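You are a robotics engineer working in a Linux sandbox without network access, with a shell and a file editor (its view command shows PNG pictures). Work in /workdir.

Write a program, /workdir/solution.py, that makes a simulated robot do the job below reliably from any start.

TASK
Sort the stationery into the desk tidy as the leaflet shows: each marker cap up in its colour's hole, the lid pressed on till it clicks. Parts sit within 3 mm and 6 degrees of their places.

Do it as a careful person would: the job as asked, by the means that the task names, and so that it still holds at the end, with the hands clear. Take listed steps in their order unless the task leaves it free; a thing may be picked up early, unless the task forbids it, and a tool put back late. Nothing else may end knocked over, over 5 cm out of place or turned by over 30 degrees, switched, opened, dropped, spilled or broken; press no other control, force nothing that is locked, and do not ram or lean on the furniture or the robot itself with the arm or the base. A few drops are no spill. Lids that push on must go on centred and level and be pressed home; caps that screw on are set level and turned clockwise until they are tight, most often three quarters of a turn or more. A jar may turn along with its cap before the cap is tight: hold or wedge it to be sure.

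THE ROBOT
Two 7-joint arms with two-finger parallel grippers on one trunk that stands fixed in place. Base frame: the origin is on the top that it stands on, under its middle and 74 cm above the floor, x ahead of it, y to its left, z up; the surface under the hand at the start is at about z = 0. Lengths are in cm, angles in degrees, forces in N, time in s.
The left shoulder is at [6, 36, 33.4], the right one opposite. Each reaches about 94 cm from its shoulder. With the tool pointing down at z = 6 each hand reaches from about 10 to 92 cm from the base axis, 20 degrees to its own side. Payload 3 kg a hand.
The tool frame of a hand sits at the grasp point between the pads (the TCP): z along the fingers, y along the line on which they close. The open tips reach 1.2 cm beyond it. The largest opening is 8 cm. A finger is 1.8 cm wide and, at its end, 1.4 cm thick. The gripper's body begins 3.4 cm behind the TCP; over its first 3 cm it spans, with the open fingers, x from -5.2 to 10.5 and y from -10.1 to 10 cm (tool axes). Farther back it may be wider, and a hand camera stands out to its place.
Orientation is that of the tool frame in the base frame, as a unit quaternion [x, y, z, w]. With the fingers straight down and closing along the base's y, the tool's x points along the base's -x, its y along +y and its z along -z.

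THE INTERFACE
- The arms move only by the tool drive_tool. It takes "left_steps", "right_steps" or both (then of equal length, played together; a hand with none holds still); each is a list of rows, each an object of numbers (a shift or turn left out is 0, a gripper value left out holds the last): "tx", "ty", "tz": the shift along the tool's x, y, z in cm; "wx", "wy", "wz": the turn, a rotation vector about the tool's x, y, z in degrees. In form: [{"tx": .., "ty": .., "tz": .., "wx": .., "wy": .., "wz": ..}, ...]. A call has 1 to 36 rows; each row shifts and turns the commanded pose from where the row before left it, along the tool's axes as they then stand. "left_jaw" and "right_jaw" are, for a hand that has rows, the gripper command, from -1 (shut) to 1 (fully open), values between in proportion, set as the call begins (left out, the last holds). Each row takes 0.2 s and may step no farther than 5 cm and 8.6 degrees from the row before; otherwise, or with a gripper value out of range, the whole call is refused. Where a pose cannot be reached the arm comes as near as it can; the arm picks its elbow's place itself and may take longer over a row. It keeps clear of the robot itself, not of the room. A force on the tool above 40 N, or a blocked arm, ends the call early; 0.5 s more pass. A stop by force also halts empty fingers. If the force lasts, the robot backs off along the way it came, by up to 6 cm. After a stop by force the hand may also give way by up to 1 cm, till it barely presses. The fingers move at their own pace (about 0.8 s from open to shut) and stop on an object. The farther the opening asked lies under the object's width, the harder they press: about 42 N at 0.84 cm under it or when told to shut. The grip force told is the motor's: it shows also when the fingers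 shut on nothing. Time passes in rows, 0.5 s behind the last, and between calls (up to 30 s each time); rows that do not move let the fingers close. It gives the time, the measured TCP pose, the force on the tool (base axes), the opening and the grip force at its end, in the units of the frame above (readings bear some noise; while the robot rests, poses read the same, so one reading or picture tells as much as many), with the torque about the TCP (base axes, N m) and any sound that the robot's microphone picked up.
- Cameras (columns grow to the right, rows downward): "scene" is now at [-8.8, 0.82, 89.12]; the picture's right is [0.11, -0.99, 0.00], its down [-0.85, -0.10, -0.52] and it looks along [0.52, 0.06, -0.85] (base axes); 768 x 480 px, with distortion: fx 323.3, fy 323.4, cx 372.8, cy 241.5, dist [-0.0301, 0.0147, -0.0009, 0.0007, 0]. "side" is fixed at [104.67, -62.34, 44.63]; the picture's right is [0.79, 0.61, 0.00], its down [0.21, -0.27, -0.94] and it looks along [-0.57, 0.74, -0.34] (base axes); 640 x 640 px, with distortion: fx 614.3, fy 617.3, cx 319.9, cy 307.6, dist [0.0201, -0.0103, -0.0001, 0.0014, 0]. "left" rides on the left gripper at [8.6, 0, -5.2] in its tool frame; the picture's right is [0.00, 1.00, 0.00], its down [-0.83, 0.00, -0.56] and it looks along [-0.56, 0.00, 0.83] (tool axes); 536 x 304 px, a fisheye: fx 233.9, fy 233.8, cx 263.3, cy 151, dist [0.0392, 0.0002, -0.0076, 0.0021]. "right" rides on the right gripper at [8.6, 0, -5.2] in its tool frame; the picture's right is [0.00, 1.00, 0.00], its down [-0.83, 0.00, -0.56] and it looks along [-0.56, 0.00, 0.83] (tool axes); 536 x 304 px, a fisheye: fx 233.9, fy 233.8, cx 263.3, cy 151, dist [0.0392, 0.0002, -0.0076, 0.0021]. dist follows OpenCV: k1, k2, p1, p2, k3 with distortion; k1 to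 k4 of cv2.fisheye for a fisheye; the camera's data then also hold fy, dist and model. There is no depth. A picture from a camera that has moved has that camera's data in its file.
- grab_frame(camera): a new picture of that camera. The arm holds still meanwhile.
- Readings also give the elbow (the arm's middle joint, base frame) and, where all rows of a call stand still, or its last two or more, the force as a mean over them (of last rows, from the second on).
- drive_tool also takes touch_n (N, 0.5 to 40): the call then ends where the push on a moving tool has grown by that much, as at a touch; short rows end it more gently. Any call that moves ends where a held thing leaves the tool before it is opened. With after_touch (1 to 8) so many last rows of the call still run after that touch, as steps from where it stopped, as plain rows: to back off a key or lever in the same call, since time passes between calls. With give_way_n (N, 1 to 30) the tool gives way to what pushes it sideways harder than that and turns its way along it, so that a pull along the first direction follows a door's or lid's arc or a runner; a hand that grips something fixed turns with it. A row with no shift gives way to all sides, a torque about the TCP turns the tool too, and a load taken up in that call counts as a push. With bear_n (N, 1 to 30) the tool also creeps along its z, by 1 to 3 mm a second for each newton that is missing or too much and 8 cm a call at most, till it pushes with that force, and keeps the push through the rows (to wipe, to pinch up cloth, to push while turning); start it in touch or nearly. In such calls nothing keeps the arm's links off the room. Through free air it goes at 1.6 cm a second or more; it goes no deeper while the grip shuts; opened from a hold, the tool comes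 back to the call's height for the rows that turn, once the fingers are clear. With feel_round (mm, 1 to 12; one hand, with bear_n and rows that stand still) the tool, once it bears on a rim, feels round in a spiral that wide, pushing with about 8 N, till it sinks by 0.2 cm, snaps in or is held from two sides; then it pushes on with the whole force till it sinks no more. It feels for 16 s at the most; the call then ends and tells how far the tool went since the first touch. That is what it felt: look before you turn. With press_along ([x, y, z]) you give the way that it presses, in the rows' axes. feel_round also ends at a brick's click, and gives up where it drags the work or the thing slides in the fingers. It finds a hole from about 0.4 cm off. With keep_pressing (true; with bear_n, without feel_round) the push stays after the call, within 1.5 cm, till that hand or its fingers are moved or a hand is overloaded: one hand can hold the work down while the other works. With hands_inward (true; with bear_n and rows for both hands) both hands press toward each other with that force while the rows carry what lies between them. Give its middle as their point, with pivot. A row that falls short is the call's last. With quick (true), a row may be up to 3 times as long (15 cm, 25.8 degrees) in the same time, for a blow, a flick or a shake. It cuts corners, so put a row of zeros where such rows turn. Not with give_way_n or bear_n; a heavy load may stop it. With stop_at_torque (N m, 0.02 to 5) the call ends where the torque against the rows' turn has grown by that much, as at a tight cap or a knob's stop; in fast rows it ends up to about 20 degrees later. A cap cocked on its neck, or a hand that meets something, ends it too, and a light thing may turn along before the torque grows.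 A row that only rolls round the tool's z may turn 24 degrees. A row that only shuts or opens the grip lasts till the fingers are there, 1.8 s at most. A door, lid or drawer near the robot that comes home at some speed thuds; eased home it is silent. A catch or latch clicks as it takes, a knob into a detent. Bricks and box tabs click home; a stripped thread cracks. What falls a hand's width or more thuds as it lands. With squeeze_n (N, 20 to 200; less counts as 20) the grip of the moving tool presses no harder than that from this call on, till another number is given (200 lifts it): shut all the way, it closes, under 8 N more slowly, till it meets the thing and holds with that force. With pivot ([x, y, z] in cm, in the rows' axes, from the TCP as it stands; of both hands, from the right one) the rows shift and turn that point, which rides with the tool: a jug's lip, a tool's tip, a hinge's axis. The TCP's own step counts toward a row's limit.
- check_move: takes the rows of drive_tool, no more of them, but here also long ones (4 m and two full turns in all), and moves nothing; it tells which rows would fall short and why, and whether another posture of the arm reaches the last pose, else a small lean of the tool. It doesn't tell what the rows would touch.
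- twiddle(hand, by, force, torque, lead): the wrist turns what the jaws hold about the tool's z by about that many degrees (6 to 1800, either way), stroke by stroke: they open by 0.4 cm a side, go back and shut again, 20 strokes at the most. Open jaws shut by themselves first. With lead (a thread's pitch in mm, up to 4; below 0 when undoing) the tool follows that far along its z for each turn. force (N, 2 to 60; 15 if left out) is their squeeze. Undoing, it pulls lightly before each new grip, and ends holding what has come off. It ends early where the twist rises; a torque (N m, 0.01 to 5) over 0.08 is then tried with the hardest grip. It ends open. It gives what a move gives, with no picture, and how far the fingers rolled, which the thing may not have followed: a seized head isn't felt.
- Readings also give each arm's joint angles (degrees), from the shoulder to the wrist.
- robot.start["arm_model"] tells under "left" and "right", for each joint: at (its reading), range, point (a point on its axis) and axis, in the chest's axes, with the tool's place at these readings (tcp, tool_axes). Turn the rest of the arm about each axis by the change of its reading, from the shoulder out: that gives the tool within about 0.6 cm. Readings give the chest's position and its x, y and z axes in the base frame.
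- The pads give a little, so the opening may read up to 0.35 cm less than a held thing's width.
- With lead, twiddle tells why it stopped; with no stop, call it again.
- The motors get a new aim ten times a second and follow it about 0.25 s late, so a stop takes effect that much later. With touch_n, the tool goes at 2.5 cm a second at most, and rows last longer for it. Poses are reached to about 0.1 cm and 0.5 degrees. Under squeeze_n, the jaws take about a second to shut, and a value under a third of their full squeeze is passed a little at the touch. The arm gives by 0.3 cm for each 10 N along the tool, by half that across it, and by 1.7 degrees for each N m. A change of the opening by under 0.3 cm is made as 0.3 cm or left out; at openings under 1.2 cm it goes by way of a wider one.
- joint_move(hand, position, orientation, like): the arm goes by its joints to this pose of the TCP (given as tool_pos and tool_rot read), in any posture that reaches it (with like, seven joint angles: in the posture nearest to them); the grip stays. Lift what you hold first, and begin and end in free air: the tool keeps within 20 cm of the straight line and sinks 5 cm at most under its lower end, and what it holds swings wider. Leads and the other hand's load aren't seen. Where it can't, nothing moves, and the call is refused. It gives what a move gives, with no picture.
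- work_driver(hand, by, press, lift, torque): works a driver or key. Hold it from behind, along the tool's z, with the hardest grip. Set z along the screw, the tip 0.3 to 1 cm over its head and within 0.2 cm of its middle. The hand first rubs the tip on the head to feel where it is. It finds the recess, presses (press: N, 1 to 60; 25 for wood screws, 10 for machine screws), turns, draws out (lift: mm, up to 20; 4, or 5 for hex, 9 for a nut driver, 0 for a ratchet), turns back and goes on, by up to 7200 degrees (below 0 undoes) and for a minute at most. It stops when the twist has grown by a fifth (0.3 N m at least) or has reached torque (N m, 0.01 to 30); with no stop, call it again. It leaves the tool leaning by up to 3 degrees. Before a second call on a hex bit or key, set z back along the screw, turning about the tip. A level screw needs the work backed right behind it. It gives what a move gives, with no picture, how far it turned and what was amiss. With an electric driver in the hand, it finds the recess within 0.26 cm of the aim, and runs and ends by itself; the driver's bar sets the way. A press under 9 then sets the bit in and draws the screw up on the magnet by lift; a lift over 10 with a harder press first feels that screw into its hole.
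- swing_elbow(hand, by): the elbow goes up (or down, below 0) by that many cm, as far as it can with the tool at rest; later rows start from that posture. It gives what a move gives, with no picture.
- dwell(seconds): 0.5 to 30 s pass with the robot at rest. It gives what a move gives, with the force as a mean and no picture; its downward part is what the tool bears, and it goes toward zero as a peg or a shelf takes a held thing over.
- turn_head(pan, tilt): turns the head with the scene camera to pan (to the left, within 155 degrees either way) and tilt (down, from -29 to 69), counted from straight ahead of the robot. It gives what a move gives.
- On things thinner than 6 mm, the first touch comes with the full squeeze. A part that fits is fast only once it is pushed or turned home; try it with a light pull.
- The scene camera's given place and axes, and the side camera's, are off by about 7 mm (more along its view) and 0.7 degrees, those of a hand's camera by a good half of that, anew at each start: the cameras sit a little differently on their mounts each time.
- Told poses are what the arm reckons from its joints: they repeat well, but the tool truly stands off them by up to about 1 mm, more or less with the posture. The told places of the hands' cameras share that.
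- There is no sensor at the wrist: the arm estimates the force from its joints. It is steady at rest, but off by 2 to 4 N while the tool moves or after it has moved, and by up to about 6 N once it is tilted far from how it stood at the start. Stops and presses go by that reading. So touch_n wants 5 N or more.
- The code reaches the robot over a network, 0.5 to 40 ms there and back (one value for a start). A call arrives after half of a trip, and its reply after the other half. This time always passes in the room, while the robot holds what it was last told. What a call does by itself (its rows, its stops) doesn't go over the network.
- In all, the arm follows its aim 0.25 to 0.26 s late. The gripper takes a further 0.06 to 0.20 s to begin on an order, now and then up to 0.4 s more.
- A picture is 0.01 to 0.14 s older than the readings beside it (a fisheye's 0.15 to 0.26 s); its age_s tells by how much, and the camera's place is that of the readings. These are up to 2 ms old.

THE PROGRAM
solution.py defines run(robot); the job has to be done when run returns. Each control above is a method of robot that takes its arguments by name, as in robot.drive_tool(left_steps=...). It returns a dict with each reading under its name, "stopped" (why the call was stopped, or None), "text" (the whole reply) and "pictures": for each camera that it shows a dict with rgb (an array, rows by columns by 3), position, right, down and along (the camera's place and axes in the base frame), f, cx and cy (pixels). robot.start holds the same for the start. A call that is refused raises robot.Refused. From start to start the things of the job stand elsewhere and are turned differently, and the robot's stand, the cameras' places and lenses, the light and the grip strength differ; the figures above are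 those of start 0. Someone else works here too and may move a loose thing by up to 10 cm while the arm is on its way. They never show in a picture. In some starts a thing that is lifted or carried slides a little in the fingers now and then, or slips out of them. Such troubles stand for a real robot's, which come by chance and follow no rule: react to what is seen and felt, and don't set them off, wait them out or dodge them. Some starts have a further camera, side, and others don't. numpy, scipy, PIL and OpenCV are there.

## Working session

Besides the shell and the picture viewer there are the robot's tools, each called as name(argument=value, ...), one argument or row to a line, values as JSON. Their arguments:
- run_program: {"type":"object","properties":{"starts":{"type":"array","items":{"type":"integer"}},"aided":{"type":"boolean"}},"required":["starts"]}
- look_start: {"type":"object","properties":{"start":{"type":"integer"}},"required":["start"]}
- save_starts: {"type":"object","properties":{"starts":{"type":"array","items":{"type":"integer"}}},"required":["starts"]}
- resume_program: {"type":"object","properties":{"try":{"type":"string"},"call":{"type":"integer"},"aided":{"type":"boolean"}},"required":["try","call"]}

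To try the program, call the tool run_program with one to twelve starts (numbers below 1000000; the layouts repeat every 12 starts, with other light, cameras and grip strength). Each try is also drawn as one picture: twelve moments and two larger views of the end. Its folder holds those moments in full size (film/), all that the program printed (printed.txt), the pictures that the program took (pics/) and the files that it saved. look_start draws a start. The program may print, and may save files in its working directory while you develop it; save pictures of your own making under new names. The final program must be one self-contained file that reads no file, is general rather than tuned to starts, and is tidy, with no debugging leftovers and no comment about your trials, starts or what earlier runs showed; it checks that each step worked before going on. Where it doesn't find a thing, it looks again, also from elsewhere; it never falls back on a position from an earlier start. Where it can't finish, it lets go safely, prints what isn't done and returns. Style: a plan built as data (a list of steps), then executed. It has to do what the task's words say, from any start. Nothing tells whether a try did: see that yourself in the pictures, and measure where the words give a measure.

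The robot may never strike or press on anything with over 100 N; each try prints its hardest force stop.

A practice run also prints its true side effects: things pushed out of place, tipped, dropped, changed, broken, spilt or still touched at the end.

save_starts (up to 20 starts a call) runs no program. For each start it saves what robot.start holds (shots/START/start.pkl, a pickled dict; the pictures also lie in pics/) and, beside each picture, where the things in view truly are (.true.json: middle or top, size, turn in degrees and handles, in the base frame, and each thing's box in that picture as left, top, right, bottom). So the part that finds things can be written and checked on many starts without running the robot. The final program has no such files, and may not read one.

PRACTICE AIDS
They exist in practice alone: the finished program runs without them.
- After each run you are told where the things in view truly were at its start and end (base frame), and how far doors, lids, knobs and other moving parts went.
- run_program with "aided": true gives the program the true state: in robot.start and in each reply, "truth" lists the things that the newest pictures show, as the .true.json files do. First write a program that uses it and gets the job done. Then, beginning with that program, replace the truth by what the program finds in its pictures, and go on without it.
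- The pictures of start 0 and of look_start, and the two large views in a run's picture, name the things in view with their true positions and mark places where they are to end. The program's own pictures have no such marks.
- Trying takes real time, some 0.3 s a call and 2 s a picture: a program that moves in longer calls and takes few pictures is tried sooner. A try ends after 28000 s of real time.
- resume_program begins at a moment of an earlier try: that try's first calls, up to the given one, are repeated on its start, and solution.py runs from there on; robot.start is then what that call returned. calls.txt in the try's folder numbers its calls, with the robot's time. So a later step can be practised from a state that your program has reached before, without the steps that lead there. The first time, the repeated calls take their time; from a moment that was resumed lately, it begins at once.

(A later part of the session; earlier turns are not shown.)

```bash
cd /workdir && cat src/25_vision.py
```

```text
# ---------------------------------------------------------------- pictures

BOARD, WALL = 0.9, 70.0
BENCH = (20, -45), (82, 68)
LANDMARKS = ("base", "case", "lid", "grid", "first memo block", "second memo block", "red marker", "green marker", "blue marker")
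SURE, ENOUGH = 0.6, 25  # the merit from which a fit is believed, and the count of edges
SHADE = (-0.07, 0.08, -0.24)
LOOKS = {  # middle and spread of log(red / green), log(blue / green) and log(brightness), taken against the wood
    "wood": ((0.03, -0.07, -0.1), (0.05, 0.07, 0.25)), "paper": ((-0.08, 0.2, 0.25), (0.05, 0.05, 0.2)),
    "brown": ((0.2, -0.2, -0.55), (0.08, 0.12, 0.25)),
    "frost": ((-0.2, 0.27, 0.24), (0.045, 0.04, 0.12)), "white": ((-0.16, 0.23, 0.45), (0.05, 0.04, 0.16)),
    "black": ((-0.15, 0.22, -1.15), (0.1, 0.12, 0.3)), "pink": ((0.3, 0.28, 0.1), (0.05, 0.04, 0.25)),
    "lime": ((-0.27, -0.37, -0.2), (0.05, 0.06, 0.25)), "red": ((0.75, 0.16, -0.3), (0.15, 0.07, 0.25)),
    "green": ((-0.8, -0.15, -0.35), (0.16, 0.1, 0.25)), "blue": ((-0.38, 0.88, -0.25), (0.1, 0.14, 0.25)),
}


class View:
    """One picture of a hand's camera. The camera stands at told @ hand.mount @ offset, with a known drift taken out of told."""

    def __init__(self, picture, hand, drift=shift()):
        self.hand, self.tool, self.known_drift = hand, inverse(drift) @ hand.pose, drift
        axes = Rotation.from_matrix(np.transpose([picture["right"], picture["down"], picture["along"]]))
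        self.told, self.offset = inverse(drift) @ frame(axes.as_matrix(), picture["position"]), np.eye(4)
        self.focal, self.centre = np.array([picture["f"], picture["fy"]]), np.array([picture["cx"], picture["cy"]])
        self.bend = np.r_[picture["dist"][3::-1], 1]
        image = cv2.GaussianBlur(np.asarray(picture["rgb"], np.float32), (0, 0), 0.6)
        height, width = image.shape[:2]
        self.field = cv2.circle(np.zeros((height, width), np.uint8), (width // 2, height // 2), int(0.47 * width), 1, -1)
        cv2.rectangle(self.field, (0, 0), (width - 1, height - 1), 0, 7)
        lens = inverse(self.tool) @ self.told @ hand.mount
        pixels = np.dstack(np.meshgrid(np.arange(1, width, 2), np.arange(1, height, 2)))
        parts = np.array([box(2.3, 10.3, (-10, -3.3)), *hand_boxes(hand.opening)[4:] + [[0], [0.15]]])
        covered = hidden(lens[:3, 3], apply(lens, 30 * self.rays(pixels.reshape(-1, 2))), parts).reshape(pixels.shape[:2])
        self.open = self.field * cv2.resize(1 - covered.astype(np.uint8), (width, height), interpolation=cv2.INTER_NEAREST)
        red, green, blue = np.log(image + 8).transpose(2, 0, 1)
        self.tints = np.dstack([red - green, blue - green, (red + green + blue) / 3])
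        warm, pale = self.tints[..., 0], self.tints[..., 1]
        woody = (warm > -0.1) & (warm < 0.4) & (pale < -0.1) & (pale > -0.8) & (green > 3.6)
        self.tints -= np.median(self.tints[woody], axis=0) if woody.sum() > 1000 else (0.15, -0.35, 4.7)
        self.image = image * 110 / np.median(image[woody] if woody.sum() > 1000 else image)

    @property
    def camera(self):
        return self.told @ self.hand.mount @ self.offset

    @property
    def drift(self):
        """Takes a pose in the room to the pose that the arm has to be told, near where it stood."""
        return self.known_drift @ self.told @ self.hand.mount @ inverse(self.camera)

    def nudge(self, twist):
        self.offset = self.offset @ from_twist(twist)

    def project(self, points):
        radius = np.hypot(points[..., 0], points[..., 1]) + 1e-9
        angle = np.minimum(np.arctan2(radius, points[..., 2]), 1.4)
        return points[..., :2] * (angle * np.polyval(self.bend, angle ** 2) / radius)[..., None] * self.focal + self.centre

    def rays(self, pixels):
        flat, angles = (pixels - self.centre) / self.focal, np.linspace(0, 1.4, 50)
        angle = np.interp(np.linalg.norm(flat, axis=1), angles * np.polyval(self.bend, angles ** 2), angles)
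        return np.c_[unit(flat) * np.sin(angle)[:, None], np.cos(angle)]

    def shows(self, pixels, shape=None):
        return sample(self.field if shape is FINGERS else self.open, pixels) > 0


def sample(image, pixels):
    if not pixels.size:
        return np.zeros(pixels.shape[:-1] + image.shape[2:])
    flat = pixels.reshape(len(pixels), -1, 2).astype(np.float32)
    values = cv2.remap(image, flat[..., 0], flat[..., 1], cv2.INTER_LINEAR, borderMode=cv2.BORDER_REPLICATE)
    return values.reshape(pixels.shape[:-1] + image.shape[2:])


def likeness(tints, colour):
    """How well tints fit a colour, in the light or in shade, from 0 to 1."""
    middle, scatter = np.array(LOOKS[colour], np.float32)
    off, shade = (tints - middle) / scatter, np.float32(SHADE) / scatter
    return np.exp(-np.maximum((off ** 2).sum(-1) - (off @ shade) ** 2 / (1 + shade @ shade) - 4, 0) / 8)


def facing_edges(shape, eye):
    """The edges of a shape that an eye (in the shape's frame) faces: points, ways, steps across both faces."""
    point, way, one, across_one, other, across_other = (shape.edges[:, i:i + 3] for i in range(0, 18, 3))
    kind, radius = shape.edges[:, 18], shape.edges[:, 19:]
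    ray = unit(eye - point)
    sees_one, sees_other = (ray * one).sum(1) > 0, (ray * other).sum(1) > 0
    keep = np.select([kind == CONVEX, kind == OUTLINE, kind >= SIDE], [sees_one | sees_other, sees_one != sees_other, True],
                     sees_one & sees_other)
    keep &= np.abs((ray * way).sum(1)) < 0.94
    aside = unit(np.cross(way, ray))
    out = np.cross(aside, way) * np.sqrt(np.maximum(1 - radius ** 2, 0)) + aside * radius
    band = (kind == BAND)[:, None]
    point = point + np.where(band, 0.84 * out, aside * radius)
    way = np.where(band, np.cross(way, out), way)
    plain = (sees_one & sees_other & (kind < SIDE))[:, None]
    return point[keep], way[keep], np.where(plain, [across_one, across_other], np.nan)[:, keep]


class Thing:
    """A thing in the room: it has a pose, or a grip (its pose in the tool frame) while a hand holds it."""

    def __init__(self, name, shape, hand=None, grip=None):
        self.name, self.shape, self.hand, self.grip = name, shape, hand, grip
        self.pose = self.parent = self.first_grip = self.origin = None

    @property
    def middle(self):
        return apply(self.pose, self.shape.middle)

    def like(self, pose):
        """Of the poses in which it looks as it does, the one that is turned most like the given one."""
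        return min((self.pose @ spin for spin in self.shape.spins), key=lambda own: gap(own, pose)[1])

    def seen_from(self, view):
        if self.hand:
            tool = view.tool if self.hand is view.hand else self.hand.pose
            return inverse(view.told @ view.hand.mount) @ tool @ self.grip
        return inverse(view.camera) @ self.pose

    def pivot(self):
        """The frame in which it is nudged, seen from the thing: the tool's, or level through its middle."""
        return inverse(self.grip) if self.hand else inverse(self.pose) @ shift(*self.middle)

    def nudge(self, twist):
        if self.hand:
            self.grip = from_twist(twist) @ self.grip
        else:
            self.pose = shift(*self.middle) @ from_twist(twist) @ shift(*-self.middle) @ self.pose


def spread(across, up, tilt, yaw):
    return np.r_[across, across, up, np.radians([tilt, tilt, yaw])]


MOUNT = spread(0.35, 0.35, 0.4, 0.4)
JITTER = spread(0.05, 0.05, 0.08, 0.08)
LEVEL = spread(0.35, 0.005, 0.05, 3)
FREE = spread(0.35, 0.25, 4, 3)


class Sight:
    """The edges of one thing in one picture, and how strong the picture's edges are to either side of each."""

    def __init__(self, view, thing, others, reach):
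        self.view, self.thing, self.others = view, thing, others
        self.pose = thing.seen_from(view)
        point, way, across = facing_edges(thing.shape, inverse(self.pose)[:3, 3])
        pixel = view.project(apply(self.pose, point))
        along = unit(view.project(apply(self.pose, point + 0.05 * way)) - pixel)
        normal = along[:, ::-1] * (-1, 1)
        widths = ((view.project(apply(self.pose, point + across)) - pixel) * normal).sum(2)
        keep = self.in_sight(point) & ~(np.abs(widths) < 2.5).any(0)
        self.point, self.pixel, self.normal, along = point[keep], pixel[keep], normal[keep], along[keep]
        self.count = len(self.point)
        if self.count:
            seen = apply(self.pose, self.point)
            self.slope = np.stack([((view.project(seen + 1e-3 * axis) - self.pixel) * self.normal).sum(1) / 1e-3
                                   for axis in np.eye(3)], 1)
            steps = np.arange(-reach - 1, reach + 1.1, 0.5)
            strip = (self.pixel[:, None, None] + steps[:, None, None] * self.normal[:, None, None]
                     + np.arange(-2, 3)[:, None] * along[:, None, None])
            profile = sample(view.image, strip).mean(2)
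            self.steps, self.strength = steps[2:-2], np.linalg.norm(profile[:, 4:] - profile[:, :-4], axis=2) / 2

    def in_sight(self, points):
        seen = apply(self.pose, points)
        keep = self.view.shows(self.view.project(seen), self.thing.shape) & (np.linalg.norm(seen, axis=1) < 50)
        nearer = seen - 0.3 * unit(seen)
        for other in self.others:
            if keep.any() and (other is not self.thing or other.shape.hides_itself):
                back = inverse(other.seen_from(self.view))
                keep[keep] = ~hidden(back[:3, 3], apply(back, nearer[keep]), other.shape.boxes - [[0], [0.07]])
        return keep

    def lever(self, loose):
        """Pixels by which each edge moves for a twist of the thing, or else of the camera."""
        pivot, sense = (self.thing.pivot(), 1) if loose is self.thing else (inverse(self.pose), -1)
        slope = sense * self.slope @ (self.pose @ pivot)[:3, :3]
        return np.c_[slope, np.cross(apply(inverse(pivot), self.point), slope)]

    def misses(self):
        """How far off the nearest edge of the picture lies for each, and how far that can be trusted."""
        before, at, after = self.strength[:, :-2], self.strength[:, 1:-1], self.strength[:, 2:]
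        steps = self.steps[1:-1]
        merit = np.where((at >= before) & (at > after), np.minimum(at, 25) * np.exp(-1.4 * (steps / steps[-1]) ** 2), 0)
        best = np.arange(self.count), merit.argmax(1)
        miss = steps[best[1]] + 0.25 * (before - after)[best] / np.minimum((before - 2 * at + after)[best], -1e-6)
        trust = np.where(merit[best] > 0, np.clip((at[best] - 2) / 8, 0, 1), 0)
        return np.where(trust > 0, miss, 0), trust

    def colours(self):
        """The colour that each spot in sight should have, and how well it has it."""
        spots = self.thing.shape.spots
        facing = (unit(inverse(self.pose)[:3, 3] - spots[:, :3]) * spots[:, 3:6]).sum(1)
        spots = spots[self.in_sight(spots[:, :3]) & ((facing > 0.2) | (facing == 0))]
        tints = sample(self.view.tints, self.view.project(apply(self.pose, spots[:, :3])))
        return [(spot[6], likeness(tint, COLOURS[int(spot[6])])) for tint, spot in zip(tints, spots)]


class Chart:
    """Pictures laid over each other on level planes, to find things from above."""

    CELL, LEVEL = 0.3, 0.6

    def __init__(self, views, low, high):
        self.views, self.layers = views, {}
        self.places = np.dstack(np.meshgrid(*(np.arange(a, b, self.CELL) for a, b in zip(low, high)), indexing="ij"))

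    def layer(self, level, colour):
        """How well each place on a plane fits a colour or, with none, its edges by twice their angle."""
        if (level, colour) not in self.layers:
            points = np.dstack([self.places, np.full(self.places.shape[:2], level * self.LEVEL)])
            total, weights = 0, 0.1
            for view in self.views:
                seen = apply(inverse(view.camera), points)
                pixels = view.project(seen)
                weight = view.shows(pixels) * (30 / np.maximum(np.linalg.norm(seen, axis=2), 22)) ** 4
                if colour:
                    value = likeness(sample(view.tints, pixels), colour)
                else:
                    along_x, along_y = np.gradient(sample(view.image, pixels), axis=(0, 1))
                    double = ((along_x + 1j * along_y) ** 2).sum(2)
                    value = double / (np.abs(double) + 30)
                total, weights = total + weight * value, weights + weight
            value = total / weights
            self.layers[level, colour] = [cv2.GaussianBlur(part.astype(np.float32), (0, 0), 0.9) for part in (value.real, value.imag)]
        return self.layers[level, colour]

    def candidates(self, shape, rest, count):
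        """The likeliest poses of a shape that stands as given, at any place and heading."""
        point, way, _ = facing_edges(shape, apply(inverse(rest), [0, 0, 35]))
        point, way, normals = apply(rest, point), way @ rest[:3, :3].T, shape.spots[:, 3:6]
        spots = shape.spots[normals @ rest[2, :3] >= 0.45 * np.linalg.norm(normals, axis=1)]
        usable = np.flatnonzero((np.abs(way[:, 2]) < 0.9) & (point[:, 2] < rest[2, 3] + 10.5))
        usable = usable[np.linspace(0, len(usable) - 1, 50).astype(int)]
        reach = np.linalg.norm(point[:, :2], axis=1).max()
        border, size = int(reach / self.CELL) + 8, self.places.shape[:2]
        period = 360 / (shape.turns if lean(rest) < 1 else 1)
        yaws = np.linspace(0, period, int(period / min(10, 45 / reach)), endpoint=False)
        scores = np.zeros((len(yaws), size[0] + 2 * border, size[1] + 2 * border), np.float32)
        for score, yaw in zip(scores, yaws):
            def add(place, value, share):
                i, j = border - np.rint(place[:2] / self.CELL).astype(int)
                score[i:i + size[0], j:j + size[1]] += np.float32(share) * value

            spin = turn(Z, yaw)
            for place, (x, y, _) in zip(apply(spin, point[usable]), apply(spin, way[usable])):
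                double = -complex(x, y) ** 2 / (x * x + y * y) / len(usable)
                for part, share in zip(self.layer(round(place[2] / self.LEVEL), None), (double.real, double.imag)):
                    add(place, part, share)
            for place, spot in zip(apply(spin @ rest, spots[:, :3]), spots):
                add(place, self.layer(round(place[2] / self.LEVEL), COLOURS[int(spot[6])])[0], 0.6 / len(spots))
        scores, found = scores[:, border:-border, border:-border], []
        for _ in range(count):
            k, i, j = np.unravel_index(scores.argmax(), scores.shape)
            found.append((scores[k, i, j], shift(*self.places[i, j]) @ turn(Z, yaws[k]) @ rest))
            near = np.abs((yaws - yaws[k] + period / 2) % period - period / 2) < 30
            scores[near, max(i - 7, 0):i + 8, max(j - 7, 0):j + 8] = -1
        return found


class Room:
    """Where the things are, as far as the pictures have told."""

    def __init__(self):
        self.things = {name: Thing(name, shape) for name, shape in SHAPES.items()}

    def __getitem__(self, name):
        return self.things[name]

    def known(self):
        return [thing for thing in self.things.values() if thing.hand or thing.pose is not None]

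    def riders(self, thing):
        """All that has been put into a thing."""
        return [rider for child in self.known() if child.parent is thing for rider in [child, *self.riders(child)]]

    def tidy(self):
        return [self["base"], *self.riders(self["base"])]

    @contextlib.contextmanager
    def as_one(self, thing):
        """Within this, a thing and its riders count as one piece; if that is lost, it is taken to stand as it stood."""
        shape, before = thing.shape, thing.pose
        places = {rider: inverse(before) @ rider.pose for rider in self.riders(thing)}
        thing.shape = shape.joined([(rider.shape, place) for rider, place in places.items()])
        for rider in places:
            rider.pose = None
        yield
        thing.shape, thing.pose = shape, before if places and thing.pose is None else thing.pose
        for rider, place in places.items():
            rider.pose = thing.pose @ place

    def sights(self, views, things, reach):
        others = [thing for thing in self.known() if thing.name != "leaflet"]
        sights = [Sight(view, thing, others, reach) for view in views for thing in things if thing.hand in (None, view.hand)]
        return [sight for sight in sights if sight.count > 3]

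    def support(self, thing, views):
        """The shares of a thing's edges and colours that the pictures bear out, and how many edges they show."""
        sights = self.sights(views, [thing], 3)
        if not sights:
            return 0.0, 0.0, 0
        miss, trust = np.hstack([sight.misses() for sight in sights])
        spots = np.reshape([spot for sight in sights for spot in sight.colours()], (-1, 2))
        colours = [(spots[spots[:, 0] == colour, 1].sum() + 0.6) / ((spots[:, 0] == colour).sum() + 1) for colour in set(spots[:, 0])]
        return np.mean(np.minimum(2 * trust, 1) / (1 + (miss / 1.2) ** 4)), min(colours, default=0.6), len(miss)

    def catch(self, loose, doubt, views, things):
        """Move a thing or a view to where most edges meet edges of the pictures, up to some two doubts away."""
        sights = self.sights(views, things, 2)
        if not sights:
            return
        swing = np.linalg.norm(np.vstack([sight.lever(loose) for sight in sights]) * doubt, axis=1)
        sights = self.sights(views, things, np.clip(np.ceil(2.5 * np.percentile(swing, 80)), 4, 40))
        lever, steps = np.vstack([sight.lever(loose) for sight in sights]), sights[0].steps
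        strength = np.vstack([sight.strength for sight in sights]).astype(np.float32)
        merit = np.maximum(strength - 0.7 * cv2.blur(strength, (15, 1)), 0)
        merit = cv2.GaussianBlur(merit / (merit + 4), (0, 0), sigmaX=1.5, sigmaY=1e-3)
        rows = np.arange(len(lever))[::1 + len(lever) // 400]
        dice = np.random.default_rng(0)
        tries = dice.normal(size=(3000, 6))
        for width in (0.3, 0.2, 0.12, 0.07, 0.04, 0.02):
            column = np.clip(np.rint(2 * ((tries * doubt) @ lever[rows].T - steps[0])), 0, len(steps) - 1).astype(int)
            score = merit[rows, column].mean(1) - 0.004 * (tries ** 2).sum(1)
            best = tries[np.argsort(-score)[:int(100 * width) + 1]]
            tries = np.vstack([best, np.repeat(best, 1200 // len(best), 0)])
            tries[len(best):] += width * dice.normal(size=tries[len(best):].shape)
        loose.nudge(best[0] * doubt)

    def fit(self, doubts, views, things, reaches=(4, 3, 2)):
        """Fit things, views and cameras (each with how far it may be off) to the pictures' edges, by least squares."""
        columns = {loose: np.arange(6) + 6 * count for count, loose in enumerate(doubts)}
        stiffness = np.hstack(list(doubts.values())) ** -2
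        total = np.hstack([to_twist(loose.offset) if loose in views else np.zeros(6) for loose in doubts])
        for reach in reaches:
            matrix, pull = np.diag(stiffness), -stiffness * total
            for sight in self.sights(views, things, reach):
                moving = [sight.thing, sight.view.hand] + ([] if sight.thing.hand else [sight.view])
                moving = [loose for loose in moving if loose in doubts]
                if moving:
                    miss, trust = sight.misses()
                    weight = 3 * trust / (1 + (4 * miss / reach) ** 2) / (1 + sight.count / 100)
                    lever = np.hstack([sight.lever(loose) for loose in moving])
                    where = np.hstack([columns[loose] for loose in moving])
                    matrix[np.ix_(where, where)] += lever.T @ (lever * weight[:, None])
                    pull[where] += lever.T @ (weight * miss)
            step = np.linalg.solve(matrix, pull)
            total += step
            for loose, where in columns.items():
                loose.nudge(step[where])

    def calibrate(self, views, reaches):
        """Find how the cameras truly sit on the hands, from pictures of the open fingers and the known things."""
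        mounts = {view.hand: MOUNT for view in views}
        doubts = {**mounts, **{thing: spread(0.6, 0.01, 0.05, 2) for thing in self.known()}, **{view: JITTER for view in views}}
        self.fit(doubts, views, self.known() + [hand.fingers for hand in mounts], reaches)

    def align(self, view, things, doubt, slack):
        """True the place of one picture's camera on things that stand still, if it shows enough of them."""
        if sum(sight.count for sight in self.sights([view], things, 2)) > ENOUGH:
            self.catch(view, doubt, [view], things)
            self.fit({view: slack}, [view], things)

    def taken(self, thing):
        """Whether a thing's middle lies where another thing is known to be."""
        for other in self.known():
            if other is not thing and not other.hand and other.name not in ("holder", "leaflet"):
                outline = other.shape.boxes if other.parent else np.array([[other.shape.middle, other.shape.half]])
                if box_distance(apply(inverse(other.pose), [thing.middle]), outline)[0] < 0.25:
                    return True
        return False

    def merit(self, thing, views):
        """How well the pictures bear out a thing's pose, from 0 to 1."""
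        edges, colours, count = self.support(thing, views)
        return edges * min(1.0, colours / 0.6) * count / (count + 3)

    def refine(self, thing, views, doubt):
        """Fit a thing from near where it is taken to be. Tells the merit."""
        self.catch(thing, doubt, views, [thing])
        self.fit({thing: doubt}, views, [thing])
        return self.merit(thing, views)

    def trials(self, thing, chart, stands, doubt):
        """The best fits of a thing on a chart, as (rank, merit, pose): where it is taken to be, and where it seems to be."""
        guesses = sorted((guess for stand in stands for guess in chart.candidates(thing.shape, stand, 6)), key=lambda guess: -guess[0])
        if thing.pose is not None:
            guesses.insert(0, (guesses[0][0] + 0.1, thing.pose))
        trials = []
        for likelihood, thing.pose in guesses:
            if len(trials) < 3 + len(stands) and not self.taken(thing):
                merit = self.refine(thing, chart.views, doubt)
                if not self.taken(thing):
                    trials.append((merit + 0.5 * likelihood, merit, thing.pose))
        thing.pose = None
        return trials

    def search(self, thing, chart, stands, doubt):
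        """Find a thing on a chart. Where it isn't found, its pose is None."""
        _, merit, pose = max(self.trials(thing, chart, stands, doubt), key=lambda trial: trial[0], default=(0, 0, None))
        thing.pose = pose if merit > SURE else None
        return merit > SURE

    def assign(self, things, chart, doubt, least):
        """Find several things that lie on the board, each at a site of its own, so that they fit best all told."""
        for thing in things:
            thing.pose = None
        sites, poses, ranks = [], {}, np.zeros((len(things), 4 * len(things)))
        for row, thing in enumerate(things):
            for rank, merit, pose in self.trials(thing, chart, [shift(z=BOARD) @ thing.shape.rests[0]], doubt):
                sites.append(apply(pose, thing.shape.middle)[:2])
                column = np.argmax(np.linalg.norm(sites - sites[-1], axis=1) < min(2.4, thing.shape.half[:2].min() + 1))
                if merit > least and rank > ranks[row, column]:
                    ranks[row, column], poses[row, column] = rank, pose
        for row, column in zip(*linear_sum_assignment(-ranks)):
            things[row].pose = poses.get((row, column))

    def rest(self, thing, views, floor=shift(z=BOARD), rests=None, favour=0.07):
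        """Where a thing may as well be at rest on a floor as the way it was fitted, take it to be so. Tells the merit."""
        merit, fitted, shape = self.merit(thing, views), thing.pose, thing.shape
        stands = ((inverse(floor) @ fitted @ spin @ inverse(rest), rest) for rest in rests or shape.rests for spin in shape.spins)
        stand, rest = min(stands, key=lambda pair: round(lean(pair[0]), 3))
        if lean(stand) < 14 and abs(stand[2, 3]) < 0.7:
            level = floor @ turn(Z, heading(stand)) @ rest
            thing.pose = shift(*(apply(fitted, shape.middle) - apply(level, shape.middle))[:2]) @ level
            if self.refine(thing, views, LEVEL) < merit - favour:
                thing.pose = fitted
        return self.merit(thing, views)

    def survey(self, above, aslant):
        """Find the things and true the cameras, from pictures of the whole bench."""
        views = above + aslant
        for hand in dict.fromkeys(view.hand for view in views):
            self.catch(hand, MOUNT * (1, 1, 1, 0, 0, 0), views, [hand.fingers])
        self.assign([self[name] for name in LANDMARKS], Chart(above, *BENCH), LEVEL, 0.3)
        self.calibrate(above, (8, 6, 4, 3))
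        for view in aslant:
            self.align(view, self.known(), spread(0.5, 0.4, 0.3, 0.3), spread(3, 3, 1, 1))
        self.calibrate(views, (4, 4, 4, 3, 3, 2))
        self.assign([thing for thing in self.things.values() if len(thing.shape.edges)], Chart(views, *BENCH), FREE, SURE)
        for thing in self.known():
            self.rest(thing, views)
        self.calibrate(views, (3, 2, 2))
        first, second = self["first divider"].pose, self["second divider"].pose
        if first is not None and second is not None:
            self["holder"].pose = shift(*(first + second)[:2, 3] / 2, BOARD) @ turn(Z, heading(first))

    def clearance(self, tool, opening, load=None, grip=None, skip=()):
        """The least distance from the gripper, with a load if given, to the things of the room."""
        bodies = [(tool, *hand_body(round(opening, 1)))]
        if load:
            bodies.append((tool @ grip, load.shape.boxes, load.shape.hull))
        least = 5.0
        for pose, boxes, hull in bodies:
            points = apply(pose, hull)
            least = min(least, WALL - points[:, 1].max())
            for thing in self.known():
                if not thing.hand and thing is not load and thing not in skip:
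                    inside = apply(inverse(thing.pose), points)
                    near = (np.abs(inside - thing.shape.middle) < thing.shape.half + least + 1).all(1)
                    if near.any():
                        least = min(least, box_distance(inside[near], thing.shape.boxes).min(),
                                    box_distance(apply(inverse(pose) @ thing.pose, thing.shape.hull), boxes).min())
        return least

    def elbow_room(self, points):
        """The least distance from the forearm and the wrist to the board and the things."""
        gaps = [box_distance(apply(inverse(thing.pose), points), thing.shape.boxes).min() for thing in self.known() if not thing.hand]
        return min(gaps + [points[:, 2].min() - BOARD, WALL - points[:, 1].max()]) - 6.5
```

```bash
cd /workdir && cat src/30_chain.py src/35_hand.py src/40_plan.py
```

```text
# ---------------------------------------------------------------- the arms


class Chain:
    """The kinematics of one arm."""

    EASY = np.array([0.0, 15.0, 0.0, 105.0, 0.0, 70.0, -45.0])
    STIFFNESS = np.array([0.4, 0.3, 1.0, 0.1, 0.5, 0.3, 0.05])

    def __init__(self, model, chest, sign):
        self.zero, self.plate = np.array(model["at"], float), -9.0 * sign
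        self.low, self.high = np.array(model["range"], float).T
        self.points = apply(chest, model["point"])
        self.axes = unit(model["axis"]) @ chest[:3, :3].T
        self.tool = chest @ frame(Rotation.from_matrix(np.transpose(model["tool_axes"])).as_matrix(), model["tcp"])
        self.postures = {}

    def links(self, joints):
        """How each link has moved from where it stood in the model."""
        T, moved = np.eye(4), []
        for point, axis, angle in zip(self.points, self.axes, np.radians(joints - self.zero)):
            R = cv2.Rodrigues(axis * angle)[0]
            T = T @ frame(R, point - R @ point)
            moved.append(T)
        return np.array(moved)

    def pose(self, joints):
        return self.links(joints)[-1] @ self.tool

    def margin(self, joints):
        return np.minimum(joints - self.low, self.high - joints).min()

    def solve(self, goal, joints, rounds=60):
        """Easy joint angles for a pose of the tool, found from the given ones; None if there are none."""
        for count in range(rounds):
            links = self.links(joints)
            now = links[-1] @ self.tool
            miss = np.r_[(goal[:3, 3] - now[:3, 3]) / 30, cv2.Rodrigues(goal[:3, :3] @ now[:3, :3].T)[0].ravel()]
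            axes = np.einsum("kij,kj->ki", links[:, :3, :3], self.axes)
            points = np.einsum("kij,kj->ki", links[:, :3, :3], self.points) + links[:, :3, 3]
            J = np.c_[np.cross(axes, now[:3, 3] - points) / 30, axes].T
            over = np.maximum(joints - self.high + 25, 0) + np.minimum(joints - self.low - 25, 0)
            pull = -np.radians(self.STIFFNESS * (joints - self.EASY) + 8 * over)
            softness = 1 / (self.STIFFNESS + 8 * (over != 0) + 0.5)
            back = softness[:, None] * J.T @ np.linalg.inv(J * softness @ J.T + 1e-4 * np.eye(6))
            drift = softness * pull - back @ J @ (softness * pull) if count < rounds - 6 else 0 * pull
            if np.abs(miss).max() < 2e-3 and np.abs(drift).max() < 0.01:
                return joints
            step = np.degrees(back @ miss + drift)
            joints = np.clip(joints + step / max(1, np.abs(step).max() / 20), self.low + 2, self.high - 2)
        return None

    def effort(self, joints):
        """How awkward a posture is: far from the easy one, near a joint's end, or reaching across the trunk."""
        across = max(0, abs(joints[0]) - 42) / 2.5
        return (self.STIFFNESS * (joints - self.EASY) ** 2).sum() / 1000 + max(0, 15 - self.margin(joints)) / 3 + across

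    def posture(self, goal):
        """The easiest joint angles for a pose of the tool; None if it is out of reach."""
        key = goal.round(1).tobytes()
        if key not in self.postures:
            found = [self.solve(goal, np.array([0, 15, 0, 105, roll, 70, spin], float))
                     for roll, spin in ((0, -45), (0, 60), (0, -150), (80, 0), (-80, -45))]
            self.postures[key] = min((joints for joints in found if joints is not None), key=self.effort, default=None)
        return self.postures[key]

    def limbs(self, joints):
        """Points along the middle of the forearm, of the plate at its inner side, and of the wrist."""
        links = self.links(joints)
        elbow, wrist, flange = (apply(links[k], self.points[k]) for k in (3, 5, 6))
        plate = wrist + self.plate * links[5, :3, :3] @ self.axes[5]
        return np.vstack([np.linspace(elbow, wrist, 6), np.linspace(plate, (elbow + wrist) / 2, 4), np.linspace(wrist, flange, 3)])
class Trouble(Exception):
    """Something went otherwise than meant; the step looks again and starts over."""


class Hand:
    """One arm with its gripper and its camera."""

    SQUEEZE, TOUCH = 25, 6

    def __init__(self, robot, side):
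        self.robot, self.side, self.sign = robot, side, 1 if side == "left" else -1
        chest = frame(np.transpose(robot.start["chest axes"]), robot.start["chest position"])
        self.chain = Chain(robot.start["arm_model"][side], chest, self.sign)
        self.mount, self.load, self.grasp, self.clicked = np.eye(4), None, None, False
        self.fingers = Thing("fingers", FINGERS, self, np.eye(4))
        self.read(robot.start)
        self.lens = inverse(self.pose) @ View(robot.start["pictures"][side], self).told

    def read(self, reply):
        self.pose = frame(Rotation.from_quat(reply[self.side + "_tool_rot"]).as_matrix(), reply[self.side + "_tool_pos"])
        self.joints = np.array(reply[self.side + "_joint angles"], float)
        self.opening = reply[self.side + "_opening"]

    def call(self, control, **arguments):
        """Use one of the robot's controls. True if it ended at a touch that was asked for."""
        try:
            reply = control(**arguments)
        except self.robot.Refused as refusal:
            raise Trouble(refusal) from None
        self.read(reply)
        heard = [line for line in reply["text"].splitlines() if line.startswith("heard")]
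        self.clicked |= any("snap" in line or "click" in line for line in heard)
        if reply["stopped"] and "as much as was asked" not in reply["stopped"]:
            raise Trouble(reply["stopped"])
        return bool(reply["stopped"])

    def nudge(self, twist):
        self.mount = self.mount @ from_twist(twist)

    def picture(self, drift=shift()):
        return View(self.robot.grab_frame(camera=self.side)["pictures"][self.side], self, drift)

    def drive(self, poses, step=3.0, rest=1, opening=None, **options):
        """Go through poses in straight pieces. True if it ended at a touch that was asked for."""
        rows, at = [], self.pose
        for pose in poses:
            distance, angle = gap(at, pose)
            count = int(max(1, np.ceil(distance / step), np.ceil(angle / 8)))
            for ahead in [blend(at, pose, (k + 1) / count) for k in range(count)]:
                twist, at = to_twist(inverse(at) @ ahead), ahead
                rows.append(dict(zip(("tx", "ty", "tz", "wx", "wy", "wz"), [*twist[:3].tolist(), *np.degrees(twist[3:]).tolist()])))
        rows += [{"tx": 0.0}] * rest
        if opening is not None:
            options[self.side + "_jaw"] = float(np.clip(opening / 4 - 1, -1, 1))
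        return any(self.call(self.robot.drive_tool, **{self.side + "_steps": rows[first:first + 36]}, **options)
                   for first in range(0, len(rows), 36))

    def settle(self, pose):
        for _ in range(5):
            distance, angle = gap(self.pose, pose)
            if distance < 0.04 and angle < 0.3:
                return
            self.drive([pose if angle > 0.3 else frame(self.pose[:3, :3], pose[:3, 3])], step=1.5, rest=2)
        if distance > 0.3 or angle > 1.5:
            raise Trouble("the arm doesn't get to its pose")

    def feel(self, pose, step=0.25):
        """Go slowly toward a pose; True if something was touched on the way."""
        return self.drive([pose], step, rest=2, touch_n=self.TOUCH)

    def jaws(self, opening):
        self.drive([], rest=8 if opening == 0 else 6, opening=opening, squeeze_n=self.SQUEEZE)

    def holds(self):
        """Whether the fingers stand as far apart as the grasp is wide."""
        return abs(self.opening - self.grasp.width) < np.clip(self.grasp.width / 3, 0.12, 0.4)

    def drop(self):
        """Note that the load is no longer held."""
        thing, self.load = self.load, None
        thing.pose, thing.hand = self.pose @ thing.grip, None

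    def back_off(self, opening):
        self.jaws(opening)
        self.drive([self.pose @ shift(z=-2.5)], 0.8, rest=0)
        self.drive([self.pose @ shift(z=-4.5)], 2.0, rest=2)

    def repose(self, pose, joints):
        """Take another posture, high in free air."""
        orientation = Rotation.from_matrix(pose[:3, :3]).as_quat().tolist()
        self.call(self.robot.joint_move, hand=self.side, position=pose[:3, 3].tolist(), orientation=orientation, like=joints.tolist())

    def press(self):
        """Push along the fingers, harder and harder, till something clicks."""
        for force in (20, 30):
            if not self.clicked:
                self.drive([], rest=12, bear_n=force)
        if not self.clicked:
            self.drive([self.pose @ shift(z=1.3)], 0.05, touch_n=36)
        return self.clicked

    def aim(self, point, yaw, pitch, distance):
        """The pose of the tool that has a point in the middle of the picture."""
        camera = turn(Z, yaw) @ DOWN @ turn(Y, pitch) @ self.lens
        return shift(*(np.asarray(point) - distance * camera[:3, 2] - camera[:3, 3])) @ camera @ inverse(self.lens)
# ---------------------------------------------------------------- the plan


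@dataclass(frozen=True, eq=False)
class Grasp:
    pose: np.ndarray     # of the tool, in the thing's frame
    width: float = 0.0   # of the thing between the pads; with none, the shut fingertips are laid on it to slide it
    wide: float = 0.0    # the opening on the way in
    loose: float = 0.0   # the opening that lets go
    cost: float = 0.0


@dataclass(frozen=True, eq=False)
class Step:
    thing: str
    parent: str          # what it goes into
    place: np.ndarray    # its pose in the parent's frame
    grasps: list
    entries: list        # the ways in that are tried in turn, each a list of poses in the frame of its place
    depth: float         # how far it has to be raised to be clear of what stands round its place
    fall: float = 0.0    # from how high it may be let go where the hand can't follow it down
    snug: bool = True    # whether its place holds it where it belongs once it is down
    press: bool = False  # whether it is pressed till it clicks
    wary: bool = False   # whether it is looked at from three sides before it is taken
    sights: tuple = (shift(z=-4),)  # from where, in the tool's frame, the hand sees the place past what it holds
    weights: tuple = (1, 1, 1)  # how much an error along each axis counts: less where walls hold it and hide its ends
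    recheck: tuple = ()  # earlier things that are looked at again after this step


def from_above(places, yaws, *widths, cost=0.0):
    """Grasps with the tool pointing down; at a yaw of 0 it closes along the thing's y."""
    return [Grasp(shift(*place) @ turn(Z, yaw) @ DOWN, *widths, cost=cost + (place is not places[0])) for place in places for yaw in yaws]


def straight(*offsets):
    """Ways in that go straight down, each this far beside the middle of the place."""
    return [[shift(*offset)] for offset in offsets]


def corner_first(half_x, half_y, depth, corners, beside=0.0):
    """Ways in on which one corner dips in with room to spare and slides out to the walls; then the thing is levelled."""
    ways = []
    for a, b in corners:
        corner = shift(a * half_x, b * half_y)
        tilt = corner @ turn(Y, 20 * a / half_x) @ turn(X, -20 * b / half_y) @ inverse(corner)
        stops = (-0.3, depth + 0.5, tilt), (-0.3, depth - 0.4, tilt), (0.17, depth - 0.4, tilt), (0.17, depth - 0.4, shift()), (0.07, 0, shift())
        ways.append([shift(beside + a * out, b * out, z) @ pose for out, z, pose in stops])
    return ways


def tail_first(*offsets):
    """Ways in for a marker that may hang askew: its tail goes in beside the middle, then the hole sets it upright."""
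    return [[shift(*offset, 9.6), shift(*offset, 7.5), shift(z=6), shift()] for offset in offsets]


def either_side(y, z):
    return shift(0, y, z), shift(0, -y, z)


POT = ([grasp for y in (3.63, -3.63) for grasp in from_above([(0, y, 8.0)], (0, 180), 0.3, 2.6, 1.6)]
       + [grasp for x in (3.63, -3.63) for grasp in from_above([(x, 0, 8.0)], (90, 270), 0.3, 2.6, 1.6)]
       + from_above([(0, 0, 8.0)], (0, 90, 180, 270), 7.6, 8, 8, cost=4))
GRID = from_above([(0, 0, 3.95)], (0, 90, 180, 270), 0.93, 3, 2.5)
MARKER = ([Grasp(turn(Z, spin) @ frame(np.transpose([Z, X, Y]), (0, -0.4, 11.35)), 1.65, 3.2, 2.2) for spin in np.arange(0, 360, 22.5)]
          + from_above([(0, 0, 12.9)], range(0, 360, 45), 1.65, 2.4, 2.2, cost=4))
CASE = [grasp for y in (4.475, -4.475) for grasp in from_above([(0, y, 3.5)], (0, 180), 0.28, 2.4, 1.4)]
DIVIDER = from_above([(0, 0, 3.5)], (90, 270), 0.2, 1.9, 1.3)
MEMO = (from_above([(0, 0, 2.05), (0, 1.8, 2.05), (0, -1.8, 2.05)], (90, 270), 5.05, 6.4, 6)
        + from_above([(0, 0, 2.05)], (0, 180), 7.55, 8, 8, cost=3) + from_above([(0, 0, 2.9)], (0, 90, 180, 270)))
CLIP = (from_above([(0, -2.5, 1.5)], (90, 270), 4.05, 5.4, 5) + from_above([(0, 0, 1.2)], (0, 180), 7.0, 8, 8, cost=3)
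        + from_above([(0, 0.9, 1.75)], (0, 180)))
LID = from_above([(0, 0, 2.55)], (0, 180), 1.36, 3.2, 3)

MARKERS = ("green marker", "blue marker", "red marker", "black marker")
ROUND = straight((0, 0), (0, 0), (0, 0.2), (0, -0.2), (0.2, 0), (-0.2, 0), *(np.multiply(SIGNS, 0.2)))
INTO_HOLE = ROUND[:2] + tail_first((0, 0.35), (0, -0.35), (0.3, 0), (-0.3, 0), (0, 0.7), (0, -0.7))
INTO_SLOT = straight((0, 0)) + [way for count, beside in enumerate((0, 0.12, -0.12, 0, 0.25, -0.25))
                                for way in corner_first(1, 4.25, 4.2, [(0, (-1) ** count)], beside)]

PLAN = [
    Step("pot", "base", shift(-11.8, 0, 1.0), POT, corner_first(3.75, 3.75, 0.8, SIGNS), depth=0.8),
    Step("grid", "pot", shift(z=6.8), GRID, ROUND, depth=2.2, snug=False),
    *(Step(name, "grid", shift(*HOLES[name.split()[0]], -6.4), MARKER, INTO_HOLE, depth=13.6, sights=(shift(z=-10) @ turn(Y, -30),),
           recheck=MARKERS if name == MARKERS[-1] else ()) for name in MARKERS),
    Step("case", "base", shift(5.2, 0, 1.0), CASE, corner_first(10.2, 4.6, 0.8, SIGNS), depth=0.8, wary=True, sights=either_side(7, -4)),
    *(Step(name, "case", shift(x, 0, 0.4), DIVIDER, INTO_SLOT, depth=4.2, fall=2.8, wary=True, weights=(1, 0.3, 1))
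      for name, x in (("first divider", -3.76), ("second divider", 3.76))),
    Step("first memo block", "case", shift(z=0.4), MEMO, ROUND, depth=4.2, fall=4.0, snug=False),
    Step("second memo block", "case", shift(z=2.1), MEMO, ROUND, depth=2.5, fall=4.0, snug=False),
    Step("pink clip", "case", shift(-6.9, 0, 0.4), CLIP, straight((0, -0.15), (0, 0)), depth=4.2, fall=4.8, snug=False),
    Step("green clip", "case", shift(6.9, 0, 0.4), CLIP, ROUND, depth=4.2, fall=4.8, snug=False),
    Step("lid", "case", shift(z=3.8), LID, ROUND, depth=0.8, press=True, sights=either_side(9, -4), recheck=MARKERS),
]

# Where each hand's camera looks at first: x, y from the middle of that hand's half, yaw, pitch, distance.
SURVEY = [(57, 15, 0, 30, 34), (57, 0, 0, 30, 34), (57, -13, 0, 24, 34), (52, -10, 60, 10, 26),
          (51, -6, -85, 28, 25), (36, -12, -170, 0, 30), (46, 6, -170, 0, 28)]
HALVES = {"left": 33.0, "right": -7.0}
```

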